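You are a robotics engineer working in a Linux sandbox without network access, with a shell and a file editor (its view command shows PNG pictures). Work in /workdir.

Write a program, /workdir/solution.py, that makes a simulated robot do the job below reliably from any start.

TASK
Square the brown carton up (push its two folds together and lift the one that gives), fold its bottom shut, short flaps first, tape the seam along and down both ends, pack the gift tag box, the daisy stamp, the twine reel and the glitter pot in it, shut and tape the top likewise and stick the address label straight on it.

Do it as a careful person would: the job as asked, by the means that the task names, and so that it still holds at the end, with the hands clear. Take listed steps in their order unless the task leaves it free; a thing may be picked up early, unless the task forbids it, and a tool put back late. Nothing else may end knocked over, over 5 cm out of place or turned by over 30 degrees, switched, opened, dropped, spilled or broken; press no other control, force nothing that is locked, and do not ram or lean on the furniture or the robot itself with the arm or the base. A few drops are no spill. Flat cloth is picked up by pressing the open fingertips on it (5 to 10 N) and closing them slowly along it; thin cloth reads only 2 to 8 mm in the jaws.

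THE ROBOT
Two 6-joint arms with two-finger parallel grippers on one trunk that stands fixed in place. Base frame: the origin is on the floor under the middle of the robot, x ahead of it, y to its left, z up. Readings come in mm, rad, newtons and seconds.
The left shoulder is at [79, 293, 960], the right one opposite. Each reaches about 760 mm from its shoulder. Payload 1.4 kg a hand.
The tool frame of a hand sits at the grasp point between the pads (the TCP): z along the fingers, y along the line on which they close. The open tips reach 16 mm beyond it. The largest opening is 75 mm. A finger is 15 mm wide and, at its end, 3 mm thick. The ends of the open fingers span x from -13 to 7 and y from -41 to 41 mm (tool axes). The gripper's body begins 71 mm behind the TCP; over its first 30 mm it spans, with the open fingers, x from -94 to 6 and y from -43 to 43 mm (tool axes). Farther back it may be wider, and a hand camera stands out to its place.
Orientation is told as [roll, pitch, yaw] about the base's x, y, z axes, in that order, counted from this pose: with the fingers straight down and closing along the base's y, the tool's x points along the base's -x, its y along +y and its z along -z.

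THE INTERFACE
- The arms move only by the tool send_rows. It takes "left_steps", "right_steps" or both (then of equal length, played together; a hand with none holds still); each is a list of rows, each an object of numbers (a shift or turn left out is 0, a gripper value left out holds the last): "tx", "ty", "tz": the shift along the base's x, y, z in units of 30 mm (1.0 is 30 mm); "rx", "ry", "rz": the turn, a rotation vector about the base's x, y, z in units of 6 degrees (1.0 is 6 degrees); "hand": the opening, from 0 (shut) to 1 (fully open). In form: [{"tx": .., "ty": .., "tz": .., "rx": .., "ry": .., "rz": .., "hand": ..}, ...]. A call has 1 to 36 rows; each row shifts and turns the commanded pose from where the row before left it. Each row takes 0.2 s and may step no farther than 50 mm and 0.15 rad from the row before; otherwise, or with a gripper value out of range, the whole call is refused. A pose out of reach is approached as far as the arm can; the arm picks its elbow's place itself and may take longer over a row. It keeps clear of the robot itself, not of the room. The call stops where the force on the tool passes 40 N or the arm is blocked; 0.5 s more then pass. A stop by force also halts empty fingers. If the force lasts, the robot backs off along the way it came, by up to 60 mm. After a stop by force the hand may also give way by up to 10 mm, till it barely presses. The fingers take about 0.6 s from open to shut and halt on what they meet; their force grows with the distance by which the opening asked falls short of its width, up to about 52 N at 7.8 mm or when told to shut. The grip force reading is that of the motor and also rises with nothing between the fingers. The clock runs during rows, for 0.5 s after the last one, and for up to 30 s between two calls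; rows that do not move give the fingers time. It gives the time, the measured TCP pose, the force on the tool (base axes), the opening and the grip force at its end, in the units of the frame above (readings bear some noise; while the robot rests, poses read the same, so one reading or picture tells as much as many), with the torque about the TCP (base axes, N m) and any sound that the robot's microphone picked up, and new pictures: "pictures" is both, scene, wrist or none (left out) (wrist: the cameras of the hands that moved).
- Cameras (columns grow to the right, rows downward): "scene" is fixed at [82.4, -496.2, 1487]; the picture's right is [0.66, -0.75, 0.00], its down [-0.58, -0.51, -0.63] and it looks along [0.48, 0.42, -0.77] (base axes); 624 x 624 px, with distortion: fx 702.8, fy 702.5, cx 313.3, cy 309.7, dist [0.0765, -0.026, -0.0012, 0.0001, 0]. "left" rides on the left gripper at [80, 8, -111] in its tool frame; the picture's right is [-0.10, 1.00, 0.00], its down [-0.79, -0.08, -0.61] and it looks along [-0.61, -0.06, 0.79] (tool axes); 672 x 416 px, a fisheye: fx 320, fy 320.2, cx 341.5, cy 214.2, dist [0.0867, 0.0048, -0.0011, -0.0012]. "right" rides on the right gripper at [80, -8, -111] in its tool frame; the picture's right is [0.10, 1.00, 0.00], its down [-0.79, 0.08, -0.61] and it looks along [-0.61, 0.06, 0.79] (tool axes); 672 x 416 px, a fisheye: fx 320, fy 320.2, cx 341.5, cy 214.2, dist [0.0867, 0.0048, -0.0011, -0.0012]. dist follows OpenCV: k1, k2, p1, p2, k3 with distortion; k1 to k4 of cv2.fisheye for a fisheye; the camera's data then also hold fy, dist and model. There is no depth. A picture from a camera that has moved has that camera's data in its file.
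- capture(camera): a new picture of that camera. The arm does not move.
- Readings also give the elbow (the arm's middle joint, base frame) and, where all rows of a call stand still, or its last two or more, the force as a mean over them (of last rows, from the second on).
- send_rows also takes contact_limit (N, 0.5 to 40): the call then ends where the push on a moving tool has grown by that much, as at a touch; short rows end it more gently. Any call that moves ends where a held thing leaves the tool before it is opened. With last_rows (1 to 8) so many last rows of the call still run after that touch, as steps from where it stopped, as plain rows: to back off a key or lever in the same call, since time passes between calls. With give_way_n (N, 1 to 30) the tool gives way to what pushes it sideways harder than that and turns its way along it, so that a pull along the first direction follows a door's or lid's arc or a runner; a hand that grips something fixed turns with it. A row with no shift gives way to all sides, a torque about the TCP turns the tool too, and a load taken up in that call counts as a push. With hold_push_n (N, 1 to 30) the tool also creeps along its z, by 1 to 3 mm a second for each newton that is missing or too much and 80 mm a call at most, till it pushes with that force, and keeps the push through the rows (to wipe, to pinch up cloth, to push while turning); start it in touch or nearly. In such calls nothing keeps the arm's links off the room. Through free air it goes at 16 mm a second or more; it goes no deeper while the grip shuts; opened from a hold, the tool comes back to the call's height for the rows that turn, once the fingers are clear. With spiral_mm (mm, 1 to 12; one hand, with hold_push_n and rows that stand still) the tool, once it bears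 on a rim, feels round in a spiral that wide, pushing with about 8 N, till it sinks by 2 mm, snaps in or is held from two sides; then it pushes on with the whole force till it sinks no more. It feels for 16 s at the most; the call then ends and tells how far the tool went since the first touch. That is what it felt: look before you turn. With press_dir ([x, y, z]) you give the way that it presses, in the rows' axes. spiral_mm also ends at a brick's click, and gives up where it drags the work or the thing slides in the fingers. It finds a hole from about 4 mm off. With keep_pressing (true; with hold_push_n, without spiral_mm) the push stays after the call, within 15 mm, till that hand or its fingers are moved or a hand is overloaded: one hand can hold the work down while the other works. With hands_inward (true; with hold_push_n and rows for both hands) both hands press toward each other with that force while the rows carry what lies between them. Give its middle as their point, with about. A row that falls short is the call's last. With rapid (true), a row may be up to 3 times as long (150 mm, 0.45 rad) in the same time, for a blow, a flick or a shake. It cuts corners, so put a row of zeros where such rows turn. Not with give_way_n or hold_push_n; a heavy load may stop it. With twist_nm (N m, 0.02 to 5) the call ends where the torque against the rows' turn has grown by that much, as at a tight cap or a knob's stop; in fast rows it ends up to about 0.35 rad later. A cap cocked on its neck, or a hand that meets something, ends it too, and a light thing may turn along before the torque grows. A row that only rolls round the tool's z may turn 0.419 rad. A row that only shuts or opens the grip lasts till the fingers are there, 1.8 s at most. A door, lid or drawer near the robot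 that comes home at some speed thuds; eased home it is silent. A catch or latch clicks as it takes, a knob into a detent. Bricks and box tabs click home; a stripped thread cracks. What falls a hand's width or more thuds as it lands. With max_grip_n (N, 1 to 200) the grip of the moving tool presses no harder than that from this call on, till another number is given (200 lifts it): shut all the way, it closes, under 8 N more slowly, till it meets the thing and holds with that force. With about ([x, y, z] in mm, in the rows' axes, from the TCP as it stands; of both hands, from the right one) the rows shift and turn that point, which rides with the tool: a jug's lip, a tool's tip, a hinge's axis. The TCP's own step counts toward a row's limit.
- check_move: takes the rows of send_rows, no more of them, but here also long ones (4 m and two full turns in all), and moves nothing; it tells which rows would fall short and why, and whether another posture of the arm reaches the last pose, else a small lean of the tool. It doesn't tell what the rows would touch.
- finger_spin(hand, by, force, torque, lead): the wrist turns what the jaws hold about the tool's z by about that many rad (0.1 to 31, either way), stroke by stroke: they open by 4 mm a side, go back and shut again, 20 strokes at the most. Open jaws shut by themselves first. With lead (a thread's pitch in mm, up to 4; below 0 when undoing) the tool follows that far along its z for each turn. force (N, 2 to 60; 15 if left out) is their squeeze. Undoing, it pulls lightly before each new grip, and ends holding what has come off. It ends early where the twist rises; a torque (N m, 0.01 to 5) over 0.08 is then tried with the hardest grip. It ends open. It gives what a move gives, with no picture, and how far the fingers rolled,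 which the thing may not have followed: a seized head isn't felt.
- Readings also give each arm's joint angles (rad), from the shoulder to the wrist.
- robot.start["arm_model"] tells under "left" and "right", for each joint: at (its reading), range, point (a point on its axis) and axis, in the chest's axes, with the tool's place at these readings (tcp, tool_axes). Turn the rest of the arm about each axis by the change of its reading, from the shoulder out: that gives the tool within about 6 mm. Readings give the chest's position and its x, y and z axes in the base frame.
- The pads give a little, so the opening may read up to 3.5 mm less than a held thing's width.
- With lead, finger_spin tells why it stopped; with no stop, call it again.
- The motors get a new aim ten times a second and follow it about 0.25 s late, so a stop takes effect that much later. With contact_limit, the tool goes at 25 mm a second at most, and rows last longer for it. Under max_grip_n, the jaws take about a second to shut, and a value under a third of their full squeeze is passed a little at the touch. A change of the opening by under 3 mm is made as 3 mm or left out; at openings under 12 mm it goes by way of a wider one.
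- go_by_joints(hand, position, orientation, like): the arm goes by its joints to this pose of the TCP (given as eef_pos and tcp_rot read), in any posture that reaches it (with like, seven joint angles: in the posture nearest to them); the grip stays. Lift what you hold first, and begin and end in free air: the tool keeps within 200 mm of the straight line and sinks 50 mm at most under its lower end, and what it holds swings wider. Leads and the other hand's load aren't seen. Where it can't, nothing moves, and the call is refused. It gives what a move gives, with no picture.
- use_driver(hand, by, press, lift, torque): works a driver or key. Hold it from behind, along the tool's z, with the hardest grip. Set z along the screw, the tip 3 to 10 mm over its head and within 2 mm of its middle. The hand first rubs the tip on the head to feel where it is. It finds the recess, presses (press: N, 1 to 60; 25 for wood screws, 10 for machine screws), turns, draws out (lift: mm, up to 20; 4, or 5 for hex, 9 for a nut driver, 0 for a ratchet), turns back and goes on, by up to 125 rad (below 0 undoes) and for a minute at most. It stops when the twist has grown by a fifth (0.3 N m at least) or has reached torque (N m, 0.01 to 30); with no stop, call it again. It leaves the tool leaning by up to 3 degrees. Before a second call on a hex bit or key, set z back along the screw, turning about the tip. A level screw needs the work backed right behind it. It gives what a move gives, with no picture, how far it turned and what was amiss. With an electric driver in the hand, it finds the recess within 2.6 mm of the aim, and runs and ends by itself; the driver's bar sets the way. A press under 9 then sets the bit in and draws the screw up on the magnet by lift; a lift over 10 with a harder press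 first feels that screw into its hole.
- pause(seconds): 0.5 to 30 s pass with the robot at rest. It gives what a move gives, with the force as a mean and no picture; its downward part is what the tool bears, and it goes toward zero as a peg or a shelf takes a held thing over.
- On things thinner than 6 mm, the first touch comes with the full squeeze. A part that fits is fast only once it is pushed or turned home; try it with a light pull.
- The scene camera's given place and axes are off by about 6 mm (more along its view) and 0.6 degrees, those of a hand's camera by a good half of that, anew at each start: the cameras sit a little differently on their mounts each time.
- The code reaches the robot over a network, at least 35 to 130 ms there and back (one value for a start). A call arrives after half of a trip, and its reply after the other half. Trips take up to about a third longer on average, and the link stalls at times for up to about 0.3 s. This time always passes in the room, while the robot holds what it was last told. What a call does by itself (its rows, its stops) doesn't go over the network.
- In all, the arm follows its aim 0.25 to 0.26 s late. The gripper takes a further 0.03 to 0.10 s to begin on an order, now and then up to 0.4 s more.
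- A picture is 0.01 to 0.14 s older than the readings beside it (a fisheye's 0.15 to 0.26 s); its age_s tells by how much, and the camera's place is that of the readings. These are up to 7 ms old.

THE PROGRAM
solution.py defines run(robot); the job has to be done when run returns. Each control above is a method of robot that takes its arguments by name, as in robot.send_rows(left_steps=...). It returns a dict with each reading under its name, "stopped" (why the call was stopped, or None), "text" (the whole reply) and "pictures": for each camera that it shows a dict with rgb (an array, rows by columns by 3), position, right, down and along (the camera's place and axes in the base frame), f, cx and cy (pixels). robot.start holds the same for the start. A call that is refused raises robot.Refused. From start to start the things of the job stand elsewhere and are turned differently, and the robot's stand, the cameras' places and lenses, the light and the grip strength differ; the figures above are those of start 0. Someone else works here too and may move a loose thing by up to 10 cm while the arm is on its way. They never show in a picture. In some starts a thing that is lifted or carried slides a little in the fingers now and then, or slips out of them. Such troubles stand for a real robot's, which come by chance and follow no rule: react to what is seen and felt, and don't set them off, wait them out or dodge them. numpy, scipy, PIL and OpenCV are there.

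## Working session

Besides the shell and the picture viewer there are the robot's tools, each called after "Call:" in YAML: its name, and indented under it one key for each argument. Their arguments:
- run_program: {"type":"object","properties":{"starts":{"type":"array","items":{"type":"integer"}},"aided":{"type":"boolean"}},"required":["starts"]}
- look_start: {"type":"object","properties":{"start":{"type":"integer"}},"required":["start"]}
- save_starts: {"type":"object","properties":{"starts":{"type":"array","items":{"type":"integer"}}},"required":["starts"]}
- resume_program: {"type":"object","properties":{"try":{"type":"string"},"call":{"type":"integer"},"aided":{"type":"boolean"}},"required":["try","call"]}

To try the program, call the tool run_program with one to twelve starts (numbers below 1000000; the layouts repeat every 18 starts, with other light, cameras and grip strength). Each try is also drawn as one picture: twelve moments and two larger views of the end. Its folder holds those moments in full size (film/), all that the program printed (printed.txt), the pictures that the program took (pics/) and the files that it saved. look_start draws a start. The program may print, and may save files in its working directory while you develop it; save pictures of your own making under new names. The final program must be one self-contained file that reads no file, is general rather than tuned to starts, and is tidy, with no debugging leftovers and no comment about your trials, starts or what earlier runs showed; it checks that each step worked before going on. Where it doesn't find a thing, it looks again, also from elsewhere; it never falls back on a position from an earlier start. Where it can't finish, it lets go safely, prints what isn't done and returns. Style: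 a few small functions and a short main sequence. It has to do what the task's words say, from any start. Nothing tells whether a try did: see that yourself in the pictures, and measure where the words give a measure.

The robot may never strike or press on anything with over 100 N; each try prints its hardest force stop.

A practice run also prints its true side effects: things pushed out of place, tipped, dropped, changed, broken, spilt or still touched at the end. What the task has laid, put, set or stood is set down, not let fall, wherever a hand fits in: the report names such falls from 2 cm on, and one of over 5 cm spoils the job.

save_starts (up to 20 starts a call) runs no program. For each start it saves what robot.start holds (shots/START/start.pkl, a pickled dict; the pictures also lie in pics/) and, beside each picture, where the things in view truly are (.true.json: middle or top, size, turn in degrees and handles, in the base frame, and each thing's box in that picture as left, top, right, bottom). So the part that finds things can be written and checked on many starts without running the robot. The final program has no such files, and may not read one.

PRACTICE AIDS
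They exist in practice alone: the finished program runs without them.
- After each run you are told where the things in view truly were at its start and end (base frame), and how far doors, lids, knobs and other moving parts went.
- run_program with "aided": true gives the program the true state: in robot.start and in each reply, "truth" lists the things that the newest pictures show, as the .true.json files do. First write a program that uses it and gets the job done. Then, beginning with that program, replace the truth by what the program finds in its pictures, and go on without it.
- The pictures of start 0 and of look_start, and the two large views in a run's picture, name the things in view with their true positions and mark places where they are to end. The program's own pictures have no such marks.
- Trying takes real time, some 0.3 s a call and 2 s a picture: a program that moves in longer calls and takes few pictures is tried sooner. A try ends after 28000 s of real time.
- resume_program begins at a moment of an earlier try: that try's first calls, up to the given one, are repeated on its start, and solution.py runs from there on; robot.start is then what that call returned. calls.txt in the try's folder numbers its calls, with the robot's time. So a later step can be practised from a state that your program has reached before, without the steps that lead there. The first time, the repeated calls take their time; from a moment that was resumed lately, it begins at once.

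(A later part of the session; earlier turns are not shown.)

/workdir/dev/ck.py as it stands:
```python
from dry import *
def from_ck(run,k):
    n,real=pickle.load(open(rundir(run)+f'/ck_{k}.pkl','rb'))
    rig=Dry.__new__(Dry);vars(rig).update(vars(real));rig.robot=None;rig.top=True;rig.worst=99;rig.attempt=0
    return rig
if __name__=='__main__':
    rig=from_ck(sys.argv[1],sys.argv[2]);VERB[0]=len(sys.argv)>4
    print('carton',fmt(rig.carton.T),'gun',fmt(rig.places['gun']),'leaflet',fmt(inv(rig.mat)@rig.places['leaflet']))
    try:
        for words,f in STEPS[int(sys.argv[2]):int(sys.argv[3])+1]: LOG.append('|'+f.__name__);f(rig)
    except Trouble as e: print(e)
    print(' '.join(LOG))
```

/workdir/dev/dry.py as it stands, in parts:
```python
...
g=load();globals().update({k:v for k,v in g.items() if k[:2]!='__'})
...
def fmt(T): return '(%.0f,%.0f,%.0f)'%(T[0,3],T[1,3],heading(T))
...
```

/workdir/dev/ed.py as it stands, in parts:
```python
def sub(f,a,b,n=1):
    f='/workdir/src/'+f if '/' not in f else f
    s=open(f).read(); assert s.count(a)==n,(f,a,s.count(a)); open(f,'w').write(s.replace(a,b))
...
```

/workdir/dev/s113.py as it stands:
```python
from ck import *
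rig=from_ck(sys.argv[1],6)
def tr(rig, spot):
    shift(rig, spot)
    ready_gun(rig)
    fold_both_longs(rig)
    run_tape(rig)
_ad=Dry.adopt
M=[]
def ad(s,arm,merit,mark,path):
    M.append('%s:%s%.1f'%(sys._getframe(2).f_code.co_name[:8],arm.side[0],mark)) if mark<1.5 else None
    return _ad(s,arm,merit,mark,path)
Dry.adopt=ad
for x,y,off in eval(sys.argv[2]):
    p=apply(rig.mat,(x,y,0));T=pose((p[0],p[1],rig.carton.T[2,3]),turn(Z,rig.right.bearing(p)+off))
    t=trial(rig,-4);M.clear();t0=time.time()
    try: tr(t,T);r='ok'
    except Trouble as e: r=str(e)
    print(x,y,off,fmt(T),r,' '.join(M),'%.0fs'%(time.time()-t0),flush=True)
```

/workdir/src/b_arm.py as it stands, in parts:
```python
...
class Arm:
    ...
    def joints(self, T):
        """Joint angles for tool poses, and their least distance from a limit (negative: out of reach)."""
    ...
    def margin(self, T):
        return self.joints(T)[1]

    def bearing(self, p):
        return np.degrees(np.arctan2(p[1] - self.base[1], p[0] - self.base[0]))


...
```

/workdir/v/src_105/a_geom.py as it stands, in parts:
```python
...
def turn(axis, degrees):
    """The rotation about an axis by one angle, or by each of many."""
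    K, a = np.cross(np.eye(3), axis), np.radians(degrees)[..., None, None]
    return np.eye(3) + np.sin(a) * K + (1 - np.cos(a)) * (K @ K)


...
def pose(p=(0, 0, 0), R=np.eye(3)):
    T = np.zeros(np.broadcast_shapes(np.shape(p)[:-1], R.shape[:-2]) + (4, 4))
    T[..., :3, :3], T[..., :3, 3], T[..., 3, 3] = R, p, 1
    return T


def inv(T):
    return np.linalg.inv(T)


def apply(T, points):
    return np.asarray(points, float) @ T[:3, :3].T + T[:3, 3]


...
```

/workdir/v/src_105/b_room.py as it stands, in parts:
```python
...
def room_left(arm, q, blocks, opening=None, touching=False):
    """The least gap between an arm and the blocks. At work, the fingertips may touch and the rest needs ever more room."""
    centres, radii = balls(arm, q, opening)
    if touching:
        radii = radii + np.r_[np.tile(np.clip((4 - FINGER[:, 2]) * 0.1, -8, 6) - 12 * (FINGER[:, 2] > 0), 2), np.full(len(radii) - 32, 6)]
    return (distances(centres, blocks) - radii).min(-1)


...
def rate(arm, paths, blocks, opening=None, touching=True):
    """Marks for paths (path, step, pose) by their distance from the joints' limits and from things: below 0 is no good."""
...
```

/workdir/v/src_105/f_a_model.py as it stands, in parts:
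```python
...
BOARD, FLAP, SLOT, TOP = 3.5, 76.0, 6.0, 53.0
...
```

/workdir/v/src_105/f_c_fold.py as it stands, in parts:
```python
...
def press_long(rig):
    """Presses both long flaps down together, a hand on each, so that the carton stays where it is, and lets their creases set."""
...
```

```bash
cd /workdir && cat src/f_c_fold.py src/f_a_model.py
```

```text
# ---------------------------------------------------------------- working the carton

def drag_flat(rig, goal):
    """Presses a hand on each half of the flat carton and draws it to a place."""
    fronts, plans, others = slide(underside(rig.carton), goal, (0, 0, 0.25, 0.5, 0.75, 1)), {}, []
    for arm in rig.arms:
        points = vec(*[[(x, -75 - arm.sign * y, z) for z in (50, 11, 11, 11, 11, 11)] for x, y in ((0, 105), (-40, 105), (-40, 65), (-40, 140))])
        paths = (fronts @ touch(points[:, None], Z, STEEP[:, None])[0]).reshape(-1, 6, 4, 4)
        slants = np.maximum(paths[:, 1, 2, 2] + 0.7, 0)  # The flanks of the fingers are smooth: only their ends hold.
        plans[arm] = rig.choose(arm, paths, others, 0, 2 * weakness(arm, paths[:, 1], 10) + 60 * slants + np.repeat((0, 1, 3, 2), len(STEEP)))
        others = [(T, half + 15) for T, half in arm_blocks(arm, plans[arm], 0)]
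    rig.grip({arm: 0 for arm in rig.arms})
    approach(rig, plans)
    rig.move({arm: plan[1] for arm, plan in plans.items()}, speed=10)
    pulls = {arm: 2.5 * unit((plan[-1] - plan[1])[:3, 3] + 0.1 * Z) for arm, plan in plans.items()}
    rig.work({arm: [(T, share * pulls[arm] - 7 * Z) for T, share in zip(plan[1:], (0, 1, 1, 1, 1))] for arm, plan in plans.items()}, most=5, across=True)
    rig.go({arm: [(arm.now(), -7 * Z), arm.now(), pose(45 * Z) @ arm.now()] for arm in rig.arms}, speed=15)
    rig.carton.T = lying(goal, rig.carton.shear).T
    rig.rest(*rig.arms)


def plan_opening(rig, angles):
    """The ways of a hand at each fold as the carton opens by these angles, and the places of the wall that stays on the mat."""
    (left, right), front = rig.arms, underside(rig.carton)
    widest = np.maximum.accumulate(angles)
    late, ups = np.interp(widest, (55, 97), (0, 1)), np.interp(widest[3:], (35, 62), (0, 26))
    fronts = front @ pose(late[:, None] * (np.clip(410 - front[0, 3], 0, 35), -60, 0))
    folds = (fronts @ pose((0, -105, BOARD), turn(X, -angles)) @ pose(-153.5 * Y))[:, :3, 3]
    # Where the fold juts out over the table's edge, the fingers push it with their roots: so the wrist gives less.
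    deep = 50 * (apply(inv(rig.mat), folds[0])[0] < TABLE_EDGE - 20)
    right.point = TIP - deep * Z
    tips = folds - np.r_[16, 14, np.full(11, 8), 20, 35][:, None] * front[:3, 1] + np.r_[45, np.interp(angles[1:], (2, 60), (-6, -10))][:, None] * Z
    leans, yaws, more, overs = vec(*itertools.product(range(-20, 61, 5), range(-30, 31, 10), (0, 15), (10, 18))).T[..., None]
    paths = tip_at(tips, front[:3, :3] @ turn(Y, -leans - more * late) @ turn(X, -overs) @ facing(-Z, Y) @ turn(Z, yaws)) @ pose(deep * (1 - late)[:, None] * Z)
    costs = (np.abs(leans) + np.abs(yaws) + more + 2 * overs)[:, 0] / 5 + 2 * weakness(right, paths[:, 4], 25, front[:3, 1])
    plans = {right: rig.choose(right, paths, [], 0, costs)}
    stops = vec([0, 122, 55], [0, 117, 4], [0, 110, 0], *[[0, 106 - up / slope, up] for up, slope in zip(ups, np.tan(np.radians(widest[3:])))])
    leans, unders, yaws = vec(*itertools.product(range(5, 51, 5), range(15, 41, 5), range(-40, 41, 10))).T[..., None]
    axes = turn(X, -18 * late) @ turn(Y, -leans) @ turn(X, -unders) @ facing(-Z, -X) @ turn(Z, yaws)
    paths = tip_at((fronts @ pose(stops))[:, :3, 3], front[:3, :3] @ axes)
    # The fingertip's low corner should lead, and meet the fold at the height of its crease.
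    leads, heights = 15 * axes[:, 0, 1, 0] * np.sign(axes[:, 0, 2, 0]), 6 * np.abs(axes[:, 0, 2, 1])
    costs = np.abs(leans - 15)[:, 0] / 5 + 4 * np.abs(heights - 3.2) + 2 * np.abs(leads - 3.5) + 2 * weakness(left, paths[:, 4], 22, front[:3, 1])
    merit, mark, path = best(left, paths, rig.fixtures(*lying(fronts, angles - 90).blocks()), 0, costs)
    plans[left] = rig.adopt(left, merit, min(mark, np.interp(merit - mark, (70, 90), (-1.4, 0.2)) if mark > 0 else mark - 1.4), path)
    return plans, fronts


def open_up(rig):
    """Pushes the two folds of the flat carton together and raises the one that gives."""
    flat = rig.carton.shear < -80
    angles = np.maximum(vec(2, 2, 2, 3, 5, 12, 24, 35, 48, 62, 78, 97, 70, 45, 25), 0 if flat else rig.carton.shear + 90)
    (left, right), (plans, fronts) = rig.arms, plan_opening(rig, angles)
    inward = fronts[0, :3, 1]
    most = min(arm.strength(arm.joints(plans[arm][4])[0], inward) + 4 * (arm is left) for arm in rig.arms)
    note("strength", *[arm.strength(arm.joints(plans[arm][4])[0], inward).round() for arm in rig.arms], *[(fronts[0, :3, :3].T @ plans[arm][4][:3, :3])[1, k] for arm, k in ((left, 0), (right, 2))])
    rig.adopt(right, 0, (most - 21) / 4, None)
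    pushes = np.minimum(vec(0, 0, 4, 14, 25, 25, 21, 12, 6, 3, 2, 2, 0, 0, 0), most if flat else 8)[:, None]
    presses = np.r_[0, 0, np.full(6, 7), np.zeros(7)][:, None]
    forces = {right: pushes * (fronts[0, :3, :3] @ turn(X, -angles / 3) @ Y), left: -(0.9 * pushes + 1) * inward - presses * Z}

    def advance(steps, speed):
        rig.go({arm: list(zip(plans[arm][steps], forces[arm][steps])) for arm in rig.arms}, speed)
        brief(rig, "open", left.force, right.force, "%.1f" % np.linalg.norm(apply(left.now(), TIP) - apply(right.now(), right.point)))
        return np.linalg.norm(apply(left.now(), TIP) - apply(right.now(), right.point))

    rig.grip({left: 0, right: 0})
    approach(rig, plans, None)
    rig.move({arm: pose(10 * Z) @ plans[arm][1] for arm in rig.arms}, speed=15)
    rig.move({arm: plans[arm][1] for arm in rig.arms}, speed=3, within=1.5)
    rig.go({left: [(plans[left][2], -7 * Z)]}, speed=5)
    note("left tip", left.lag()[0])
    plans[left][2:, 2, 3] -= np.clip(left.lag()[0][2], -4, 4)
    advance([2, 3], 4)
    for _ in range(4):
        opened = advance([4] * 15, 4) - advance([5] * 8 + [6], 4) > 4 or not flat
        if opened:
            break
    for steps, speed in (([7, 8], 4), ([9, 10, 11], 6), ([12, 13, 14], 15)) if opened else (([4, 3, 2, 1], 6),):
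        advance(steps, speed)
    rig.move({arm: pose(40 * Z - 25 * arm.sign * inward) @ arm.goal for arm in rig.arms})
    right.unload()
    rig.expect(opened, "the carton's folds did not give")
    rig.carton = lying(fronts[-1], OPENED)


def stand_up(rig, goal):
    """Takes the lying carton by its upper flap, draws its far lower edge to the goal while raising it, and rolls it upright over that edge."""
    carton = rig.carton
    edge = pose((inv(carton.T) @ carton.flap("long", -1, end=-1) @ pose(FLAP * Z * (carton.folds["long", -1, -1] < 45)))[:3, 3])
    tilts, lifts = vec(0, 0, 0, 12, 25, 38, 50, 61, 72, 72, 81, 90, 90, 90), vec(0, 0, 0, 0, 0, 3, 7, 10, 12, 6, 3, 0, 0, 0)
    start = carton.T @ edge @ pose(R=turn(Y, 90))
    end = goal @ pose(R=turn(Z, 180 * (goal[:3, 1] @ start[:3, 1] < 0))) @ edge
    stages = carton.moved(pose(lifts[:, None] * Z) @ slide(start, end, np.minimum(tilts / 72, 1)) @ pose(R=turn(Y, tilts - 90)) @ inv(edge))
    paths, costs = [], []
    for first, last, along, yaw, roll in itertools.product((-15, -25, -35, -45), (-4, 4, 12), (-60, -40, -20, 0), range(-50, 51, 10), (0, 180)):
        flaps = stages.flap("long", 1, np.interp(tilts, (0, 72, 90), (first, -6, last)))
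        flaps[:3] = pose(vec([-45, 0, 8], [-10, 0, -0.5 * abs(first)], [0, 0, 0]) @ start[:3, :3].T) @ flaps[:3]
        flaps[-1] = flaps[-1] @ pose((0, 0, 55))
        heights = 35 + max(-first - 25, 0) * (tilts > 0)
        paths.append(flaps @ pose(along * X + heights[:, None] * Z, turn(Y, yaw) @ turn(X, 180) @ turn(Z, roll)))
        costs.append(abs(first) / 5 + (last + abs(along) / 2 + abs(yaw) / 2) / 12)
    blocks, openings = rig.fixtures(*stages.blocks(but=[("long", 1, 1)])), np.r_[0.8, 0.8, np.zeros(10), 0.6, 0.6]
    arm, plan = rig.either({arm: best(arm, np.array(paths), blocks, openings, np.array(costs)) for arm in rig.arms})
    rig.rest(rig.other(arm))
    pinch(rig, {arm: plan}, 0.8, 3)
    rig.or_else, carton.T = [carton.moved()], goal
    rig.go({arm: plan[3:9]}, speed=12)
    brief(rig, "raised", arm.lag()[0])
    rig.go({arm: [(T, -press * Z) for T, press in zip(plan[9:-1], (0, 1, 3, 4))]}, speed=10)
    brief(rig, "stood", arm.lag()[0])
    release(rig, {arm: plan[-1]}, 0.6)


def pinches(rig, arm, stages, kind, side, things=()):
    """A plan to take an upright flap from above, to keep hold of it through the carton's stages, and to let go."""
    paths, costs = [], []
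    middle = 0 if kind == "short" else side * arm.sign * 55
    bends = (0, -7, -14) if np.any(np.greater(stages.shear, 20)) else (0,)
    for bend, height, along, yaw, roll in itertools.product(bends, (52, 62), (-30, -15, 0, 15, 30), range(-60, 61, 10), (0, 180)):
        grips = stages.flap(kind, side, stages.folds[kind, side, 1] + bend * np.clip(stages.shear / 40, 0, 1)) @ pose((middle + along, 0, height), turn(Y, yaw) @ turn(X, 180) @ turn(Z, roll))
        grips[[0, -1]] = lifted(grips[[0, -1]])
        paths.append(grips)
        costs.append((abs(along) + abs(yaw) / 2 - 2 * bend + height) / 12)
    openings = np.r_[0.5, 0.5, np.zeros(len(grips) - 4), 0.5, 0.5]
    return best(arm, np.array(paths), rig.fixtures(*stages.blocks(but=[(kind, side, 1)]), *things), openings, np.array(costs))


def pinch(rig, plans, opening=0.5, steps=2):
    """Takes hold of flaps as the first poses of each hand's plan tell."""
    rig.grip({arm: opening for arm in plans})
    approach(rig, plans)
    rig.go({arm: plan[1:steps] for arm, plan in plans.items()}, speed=10)
    rig.grip({arm: 0 for arm in plans}, rows=5)
    note("pinched", [arm.width for arm in plans])
    rig.expect(all(1 < arm.width < 8 for arm in plans), "the fingers missed the flap")
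    for arm in plans:
        arm.taken_at = arm.goal


def release(rig, goals, opening=0.5):
    """Ends all pushing, opens the hands and takes them to these poses."""
    rig.go({arm: [arm.goal] for arm in goals})
    for arm in goals:
        arm.unload()
    rig.grip({arm: opening for arm in goals})
    rig.move(goals, speed=15, within=6)


def square(rig, spot, past=57):
    """Takes both short flaps, bends the carton so far past square that it stays square, and sets it on the spot."""
    carton, over = rig.carton, -past * np.sign(rig.carton.shear)
    shears = np.r_[[carton.shear] * 2, np.linspace(carton.shear, over, 7), over / 2, 0, 0, 0]
    places = slide(carton.T @ pose(R=turn(Z, carton.shear / 2)), spot, np.r_[0, 0, 0, 0.4, 0.8, np.ones(8)]) @ pose(R=turn(Z, -shears / 2))
    places[:, 2, 3] += np.r_[0, 0, np.full(9, 10), -3, -3]
    plans, others = {}, []
    for arm in rig.arms:
        plans[arm] = rig.adopt(arm, *pinches(rig, arm, carton.moved(places, shears), "short", -arm.sign, others))
        others = [(T, half + 15) for T, half in arm_blocks(arm, plans[arm], 0.5)]
    pinch(rig, plans)
    rig.go({arm: plan[2:9] for arm, plan in plans.items()}, speed=12)
    rig.go({arm: plan[9:-1] for arm, plan in plans.items()}, speed=12)
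    carton.T, carton.shear = spot, 0.0
    release(rig, {arm: plan[-1] for arm, plan in plans.items()})


def hold(rig, arms, flaps, spot):
    """The one of these hands that does it best pinches one of these flaps. Returns it, and its way to draw the carton square and to the spot."""
    stages = rig.carton.moved(slide(rig.carton.T, spot, (0, 0, 0.25, 0.5, 0.75, 1, 1)), rig.carton.shear * vec(1, 1, 0.5, 0, -0.2, -0.2, -0.2))
    arm, plan = rig.either({arm: max([pinches(rig, arm, stages, *flap) for flap in flaps], key=lambda plan: plan[0]) for arm in arms})
    rig.rest(rig.other(arm))
    pinch(rig, {arm: plan})
    return arm, plan


def shift(rig, spot):
    """Draws the carton to a spot by its upright flaps, in two goes if it has to turn far. While no flap is folded, it takes both hands to keep it square."""
    for goal in slide(rig.carton.T, spot, [1] if within(rig.carton.T, spot, 999, 60) else [0.3, 1]):
        if within(rig.carton.T, goal, 12, 4):
            continue
        if rig.carton.is_tube():
            square(rig, goal, 0)
        else:
            arm, plan = hold(rig, rig.arms, [flap for flap in PANELS if rig.carton.folds[(*flap, 1)] < 20], goal)
            rig.go({arm: plan[2:-1]}, speed=12)
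            rig.work({arm: [(plan[-2], np.zeros(3))]}, most=2)
            rig.carton.T = goal
            release(rig, {arm: plan[-1]})
        locate(rig)


def sweep(rig, arm, kind, side, angles, things, radius=58):
    """The best plan for shut fingers to come to a flap, to sweep it through these angles and to draw back."""
    frames, options = rig.carton.flap(kind, side, angles), []
    stages = rig.carton.moved()
    stages.folds[kind, side, 1] = angles + 2
    for along in (0, -20, 20) if kind == "short" else (0,):
        points = (frames @ pose(vec([along, 20, radius + 15], *[[along, 2, radius]] * (len(angles) - 2), [along, 22, radius])))[:, :3, 3]
        poses, slopes = touch(points, frames[:, :3, 1], DOWNWARD[:, None])
        rises = -DOWNWARD[..., 2] @ frames[:, :3, 2].T
        poses[..., :3, 3] += (np.maximum(-slopes, 0) * (FLAP - radius) / np.maximum(rises, 0.3))[..., None] * frames[:, :3, 1]
        costs = abs(along) / 100 + 12 * np.maximum(np.interp(angles, (40, 80), (0.25, 0.1)) - slopes, 0)
        options.append(smoothest(arm, poses, rig.fixtures(*stages.blocks(), *things), 0, costs))
        if options[-1][1] > 2:
            break
    return max(options, key=lambda option: option[0])


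def bend(rig, kind, side):
    """Pinches a flap, bends it part of the way down and lets its crease set."""
    carton, first = rig.carton, rig.carton.folds[kind, side, 1]
    last = 56 if kind == "short" else 48
    angles, folded = vec(first, first, 20, 35, last, 0.56 * last, 0.56 * last), carton.moved()
    folded.folds[kind, side, 1] = angles
    places = list(itertools.product(range(-60, 61, 30) if kind == "long" else range(-40, 41, 20), range(-50, 51, 10), [61]))
    places += [(end * along, end * yaw, height) for end, along, yaw, height in itertools.product((1, -1), (92, 100), range(0, 101, 5), (50, 61, 68)) if kind == "long"]
    grips = np.array([pose((along, 0, height), turn(Y, yaw) @ turn(X, 180) @ turn(Z, roll)) for along, yaw, height in places for roll in (0, 180)])
    paths = carton.flap(kind, side, angles) @ grips[:, None] @ pose(-np.r_[38, np.zeros(5), 38][:, None] * Z)
    blocks = rig.fixtures(*folded.blocks(but=[(kind, side, 1)]))
    costs = np.abs(grips[:, 0, 3]) / 10 * (kind == "short") + np.abs(grips[:, 2, 3] - 61) / 4 + (np.abs(grips[:, 0, 3]) > 95)
    arm, plan = rig.either({arm: best(arm, paths, blocks, np.r_[0.45, 0.45, 0, 0, 0, 0.35, 0.35], costs) for arm in rig.arms})
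    rig.rest(rig.other(arm))
    pinch(rig, {arm: plan}, 0.45)
    arm.point = apply(inv(plan[1]) @ carton.flap(kind, side), (0, 0, 0))
    rig.worked_on({(kind, side): angles[-1]})
    rig.go({arm: [(T, -6 * Z) for T in plan[1:5]]}, speed=12)
    rig.wait(6)
    snap(rig, "bent")
    rig.go({arm: [(plan[5], -4 * Z)]}, speed=12)
    rig.expect(arm.width > 1, "the flap slipped from the fingers")
    if kind == "long":
        rig.unsure = []
    release(rig, {arm: plan[-1]}, 0.35)


def fold_down(rig, side):
    """Sweeps a short flap down and lets its crease set, while the other hand holds the carton."""
    carton, arm, other = rig.carton, rig.arms[side < 0], rig.arms[side > 0]
    _, holding = hold(rig, [other], [("short", -side)] if carton.folds["short", -side, 1] < 20 else [("long", 1), ("long", -1)], carton.T)
    first, carton.shear = carton.folds["short", side, 1], 0.0
    angles = np.r_[first, np.linspace(first, 150, int(10 - first // 15)), 112, 90]
    plan = rig.adopt(arm, *sweep(rig, arm, "short", side, angles, arm_blocks(other)))
    rig.grip({arm: 0})
    rig.travel(arm, plan[0], within=2)
    pushes = -carton.flap("short", side, angles)[:, :3, 1] * np.interp(angles - first, (0, 15 + first, 90), (0, 3.5, 4.5))[:, None]
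    backing = 2 * carton.wall("short", side)[:3, 1] * (first < 20) - pushes * (1, 1, 0) - 13 * Z
    rig.worked_on({("short", side): 88})
    rig.work({arm: list(zip(plan, pushes))[1:-2], other: [(holding[min(k + 2, 5)], push) for k, push in enumerate(backing[1:-2])]}, within=7, helper=other)
    rig.wait(5)
    snap(rig, "folded")
    rig.go({arm: plan[-2:], other: [other.goal] * 2}, speed=12)
    rig.rest(arm)
    release(rig, {other: holding[-1]})


def press_long(rig):
    """Presses both long flaps down together, a hand on each, so that the carton stays where it is, and lets their creases set."""
    carton, paths, others = rig.carton, {}, []
    rig.grip({arm: 0 for arm in rig.arms})
    for arm in rig.arms:
        first = carton.folds["long", -arm.sign, 1]
        angles = np.r_[first - 4, np.linspace(first - 2, 90, 5), 70, 52]
        for beyond in (0, 25, 50):
            option = sweep(rig, arm, "long", -arm.sign, angles, [block(carton.T, (beyond * arm.sign, -400, TOP + 15), (400 * arm.sign, 400, 600)), *others])
            if option[1] > 2.5:
                break
        plan = rig.adopt(arm, *option)
        others = arm_blocks(arm, plan, 0) if beyond else []
        approach(rig, {arm: plan})
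        paths[arm] = list(zip(plan, -carton.flap("long", -arm.sign, angles)[:, :3, 1] * (0.6, 0.6, 1) * vec(0, 0, 3, 6, 8, 10, 0, 0)[:, None]))
    rig.worked_on({("long", 1): 52, ("long", -1): 52})
    rig.work({arm: path[1:-2] for arm, path in paths.items()}, most=3)
    rig.wait(7)
    snap(rig, "pressed")
    flat = all(abs(arm.lag()[0][2]) < 14 for arm in rig.arms)
    rig.go({arm: path[-2:] for arm, path in paths.items()}, speed=12)
    rig.rest(*rig.arms)
    rig.expect(flat, "a long flap did not go down")
    rig.unsure = []


def press_top(rig, arm, places, press, things):
    """Presses shut fingertips on the taped top, at one of the places (x, y, cost) where they are clear of these things."""
    points = places[:, None, None] * (1, 1, 0) + (TOP + vec(35, 0))[:, None] * Z
    paths = touch(apply(rig.carton.T, points), Z, STEEP[:, None])[0].reshape(-1, 2, 4, 4)
    plan = rig.choose(arm, paths, things + rig.carton.blocks(), 0, np.repeat(places[:, 2], len(STEEP)) + weakness(arm, paths[:, -1], press))
    rig.grip({arm: 0})
    rig.travel(arm, plan[0], within=2)
    rig.go({arm: [plan[1], (plan[1], -press * Z)]}, speed=10)


def lift_off(rig, arm):
    rig.go({arm: [arm.goal, pose(45 * Z) @ arm.goal]}, speed=15)
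    rig.rest(arm)


def on_bottom(spot):
    return flat_pose(*spot[:2, 3], heading(spot), TABLE + TOP)


def tip_over(rig, spot):
    """Takes the carton between two fingertips and tips it on to its right side. The right hand lets it down and slips out."""
    (left, right), carton = rig.arms, rig.carton
    tilts = vec(0, 0, 0, 0, 10, 20, 30, 40, 50, 60, 70, 76, 82, 87, 90, 90)
    levels = slide(carton.T, spot, np.minimum(tilts / 60, 1))
    frames = levels @ pose(R=turn(Y, -tilts))
    frames[:, 2, 3] = TABLE + (HALF[2] + FLAP) * np.cos(np.radians(tilts)) + HALF[0] * np.sin(np.radians(tilts))
    stages, normals = carton.moved(frames), frames[:, :3, 0]
    outs, squeezes = HALF[0] + np.r_[30, 6, np.zeros(13), 30], vec(0, 0, 0, 6.5, 6.5, 6.5, 6, 5, 4, 3.5, 3.5, 4, 4, 4, 4, 0)
    points = frames[:, :3, 3] + 18 * frames[:, :3, 2]
    tips = points - (outs + 3)[:, None] * normals
    tips[-5:] = (frames[-5:] @ pose((-HALF[0], 0, TOP)))[:, :3, 3] + vec(32, 30, 12, -15, -40)[:, None] * spot[:3, 0]
    tips[-5:, 2] = TABLE + vec(24, 7, 6, 6, 15)
    paths, costs = [], []
    for first, least, yaw, side in itertools.product((10, 20, 30), (8, 13, 18), range(-50, 51, 10), (1, -1)):
        dips = np.interp(tilts, (20, 60, 70, 76, 82), (first, least, least, 22, 32))
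        paths.append(tip_at(tips, levels[:, :3, :3] @ turn(Z, yaw) @ turn(Y, dips) @ facing(X, side * Y)))
        costs.append(abs(yaw) / 15 + first / 20 + least / 2)
    plans = {right: rig.choose(right, np.array(paths), carton.moved(np.concatenate([frames[:9], pose(999 * Z) @ frames[9:]])).blocks(), 0, np.array(costs))}
    poses, slopes = touch(points + outs[:, None] * normals, normals, DOWNWARD[:, None])
    plans[left] = rig.adopt(left, *smoothest(left, poses, rig.fixtures(*stages.blocks()), 0, 10 * np.maximum(0.2 - slopes, 0), 3))
    rig.grip({left: 0, right: 0})
    approach(rig, plans)
    rig.move({arm: plan[1] for arm, plan in plans.items()}, speed=12, within=2)
    forces = {left: -squeezes[:, None] * normals, right: (squeezes * np.interp(tilts, (70, 82), (1, 0)))[:, None] * normals}
    for _ in range(2):
        rig.go({arm: [(plan[3], forces[arm][3])] for arm, plan in plans.items()}, speed=10)
        play = (left.lag()[0] - right.lag()[0]) @ normals[0]
        note("play", play)
        plans[left][2:-1, :3, 3] -= np.clip(play, 0, 8) * normals[2:-1]
    paths = {arm: list(zip(plan, forces[arm])) for arm, plan in plans.items()}
    rig.carton = Carton(frames[-1] @ pose(R=turn(X, 180)), carton.shear, {(kind, side, -end): angle for (kind, side, end), angle in carton.folds.items()})
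    rig.or_else = [carton, rig.carton.moved(on_bottom(spot))]
    rig.work({arm: path[3:11] for arm, path in paths.items()}, within=9, most=4, across=True)
    for k in range(11, len(tilts)):
        rig.go({arm: [path[k]] for arm, path in paths.items()}, speed=10)
        brief(rig, tilts[k], *[arm.lag()[0] for arm in rig.arms])
    rig.rest(right, left)


# ---------------------------------------------------------------- the carton

HALF = vec(78.5, 108.5, 51)
BOARD, FLAP, SLOT, TOP = 3.5, 76.0, 6.0, 53.0
FLAT, OPENED = -86.5, -48.5
UNSQUARED = (FLAT, -77, -67, -57.5, OPENED, -40)
PANELS = list(itertools.product(("short", "long"), (1, -1)))


class Carton:
    """The opened carton. Its frame sits in the middle: x across the seam, y along it, z to the end that is worked on."""

    def __init__(self, T, shear=0.0, folds=None):
        self.T, self.shear = T, shear
        self.folds = folds or {(kind, side, end): 0.0 for kind, side in PANELS for end in (1, -1)}

    def moved(self, T=None, shear=None):
        return Carton(self.T if T is None else T, self.shear if shear is None else shear, dict(self.folds))

    def stands(self):
        return abs(self.T[2, 2]) > 0.5

    def is_tube(self):
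        return max(self.folds.values()) < 20

    def wall(self, kind, side):
        """A wall's frame: x along it, y out of its outer face, z to the end that is worked on."""
        slant = turn(Z, self.shear)
        if kind == "short":
            return self.T @ pose(side * (HALF[1] - BOARD / 2) * Y, slant @ turn(Z, 90 - 90 * side))
        return self.T @ pose(slant @ X * side * (HALF[0] - BOARD / 2), turn(Z, -90 * side))

    def flap(self, kind, side, angle=None, end=1):
        """A flap's frame: x along its crease, y out of its outer face, z to its free edge."""
        crease = pose((HALF[2] - 4 * (kind == "short")) * Z, turn(X, self.folds[kind, side, end] if angle is None else angle))
        return self.wall(kind, side) @ pose(R=turn(Y, 90 - 90 * end)) @ crease

    def blocks(self, but=()):
        parts = []
        for kind, side in PANELS:
            wall = vec(HALF[0], BOARD / 2, HALF[2] - 4) if kind == "short" else vec(HALF[1], BOARD / 2, HALF[2])
            parts.append(block(self.wall(kind, side), -wall, wall))
            parts += [block(self.flap(kind, side, end=end), (SLOT - wall[0], -BOARD / 2, 0), (wall[0] - SLOT, BOARD / 2, FLAP))
                      for end in (1, -1) if (kind, side, end) not in but]
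        return parts


def lying(front, shear):
    """The carton on its side, given the place of the wall that lies on the mat."""
    return Carton(front @ pose(BOARD / 2 * Z, turn(Y, -90)) @ pose(turn(Z, shear) @ X * (HALF[0] - BOARD / 2)), shear)


def underside(carton):
    """The place of the wall on which a lying carton rests."""
    return carton.T @ inv(lying(np.eye(4), carton.shear).T)
```

```bash
cd /workdir/dev && cat > s114.py <<'E'
from ck import *
rig=from_ck(sys.argv[1],6)
print('leaflet',fmt(inv(rig.mat)@rig.places['leaflet']))
x,y,off=eval(sys.argv[2])
p=apply(rig.mat,(x,y,0));T=pose((p[0],p[1],rig.carton.T[2,3]),turn(Z,rig.right.bearing(p)+off))
rig.carton.T=T
for s in (1,-1): rig.carton.folds['long',s,1]=27
_sm=g['smoothest']
def sm(arm,poses,blocks,opening,costs,stiffness=1):
    steps=np.arange(poses.shape[1])
    bl=[[(T[k] if T.ndim > 2 else T, half) for T, half in blocks] for k in steps]
    marks=np.column_stack([rate(arm, poses[:, k:k + 1], bl[k], opening) for k in steps])
    r=_sm(arm,poses,blocks,opening,costs,stiffness)
    print(arm.side,'best per step',marks.max(0).round(1),(marks>0).sum(0),'->',round(r[1],1), arm.margin(r[2]).round(2))
    for k in steps:
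        q,m=arm.joints(poses[:,k]);ok=m>0.04
        if ok.any():
            gs=np.array([room_left(arm,q[ok],[b],0,True) for b in bl[k]]);j=gs.min(0).argmax()
            print('   step',k,'n',ok.sum(),'best gap',gs.min(0).max().round(1),'block',gs[:,j].argmin(),len(gs))
    return r
g['smoothest']=sm
try: press_long(rig)
except Trouble as e: print(e)
print(list(rig.places))
E
OMP_NUM_THREADS=1 python3 s114.py 105:113 "(-160,10,15)"
```

```text
leaflet (181,-2,10)
left best per step [-41.8 -46.5 -49.6 -50.1 -50.  -50.1 -50.  -47.2] [0 0 0 0 0 0 0 0] -> -93.8 [0.12 0.41 0.09 0.02 0.04 0.03 0.03 0.04]
   step 0 n 596 best gap -41.8 block 29 30
   step 1 n 636 best gap -46.5 block 29 30
   step 2 n 655 best gap -49.6 block 29 30
   step 3 n 689 best gap -52.0 block 29 30
   step 4 n 724 best gap -54.4 block 29 30
   step 5 n 751 best gap -55.4 block 29 30
   step 6 n 716 best gap -54.4 block 29 30
   step 7 n 637 best gap -47.2 block 29 30
left best per step [-29.7 -34.6 -38.5 -36.6 -36.8 -37.5 -36.6 -36.5] [0 0 0 0 0 0 0 0] -> -55.4 [0.06 0.27 0.05 0.07 0.12 0.12 0.06 0.27]
   step 0 n 596 best gap -29.7 block 29 30
   step 1 n 636 best gap -34.6 block 29 30
   step 2 n 655 best gap -38.5 block 29 30
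   step 3 n 689 best gap -36.6 block 29 30
   step 4 n 724 best gap -36.8 block 29 30
   step 5 n 751 best gap -37.5 block 29 30
   step 6 n 716 best gap -36.6 block 29 30
   step 7 n 637 best gap -36.5 block 29 30
left best per step [ -8.  -10.3 -13.5 -11.6 -11.8 -12.5 -11.6 -13.1] [0 0 0 0 0 0 0 0] -> -55.4 [0.06 0.27 0.05 0.07 0.12 0.12 0.06 0.27]
   step 0 n 596 best gap -8.0 block 29 30
   step 1 n 636 best gap -10.3 block 29 30
   step 2 n 655 best gap -13.5 block 29 30
   step 3 n 689 best gap -11.6 block 29 30
   step 4 n 724 best gap -11.8 block 29 30
   step 5 n 751 best gap -12.5 block 29 30
   step 6 n 716 best gap -11.6 block 29 30
   step 7 n 637 best gap -13.1 block 29 30
right best per step [10.8  7.9  8.   8.1  8.   6.9  8.1 11.1] [463 429 379 308 261 211 271 393] -> 6.7 [1.25 1.25 1.3  1.24 1.23 1.27 1.23 1.28]
   step 0 n 502 best gap 35.5 block 27 38
   step 1 n 503 best gap 17.0 block 27 38
   step 2 n 470 best gap 16.9 block 27 38
   step 3 n 438 best gap 17.1 block 27 38
   step 4 n 420 best gap 16.9 block 27 38
   step 5 n 421 best gap 14.7 block 27 38
   step 6 n 424 best gap 17.0 block 27 38
   step 7 n 464 best gap 37.0 block 27 38
['table', 'room', 'trunk', 'leaflet', 'gun', 'feeder', 'tray', 'gift tag box', 'daisy stamp', 'twine reel', 'glitter pot', 'label']
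```

```bash
cd /workdir && python3 - <<'E'
import sys;sys.path.insert(0,'/workdir/dev')
from ed import *
sub('f_c_fold.py',"(beyond * arm.sign, -400, TOP + 15), (400 * arm.sign, 400, 600)","(beyond * arm.sign, -260, TOP + 15), (400 * arm.sign, 260, 600)")
E
cd dev; (OMP_NUM_THREADS=1 python3 s113.py 105:113 "[(-160,10,3),(-160,10,10),(-170,50,10),(-170,90,10)]" > o1.txt &  OMP_NUM_THREADS=1 python3 s113.py 105:113 "[(-170,10,15),(-160,10,15),(-170,50,15),(-170,50,3)]" > o2.txt; wait); cat o1.txt o2.txt
```

```text
-160 10 3 (474,132,49) the left hand cannot get at its work fold_bot:l-9.3 2s
-160 10 10 (474,132,56) ok run_tape:r0.7 press_to:l-0.5 7s
-170 50 10 (439,153,60) the left hand cannot get at its work press_to:l-7.6 6s
-170 90 10 (410,181,64) the left hand cannot get at its work bend:l0.8 run_tape:r1.3 press_to:l-17.4 6s
-170 10 15 (467,125,61) ok run_tape:r-0.2 7s
-160 10 15 (474,132,61) ok run_tape:r-2.1 6s
-170 50 15 (439,153,65) ok bend:l0.4 run_tape:r-0.5 6s
-170 50 3 (439,153,53) the left hand cannot get at its work fold_bot:l1.2 press_to:l-18.8 6s
```

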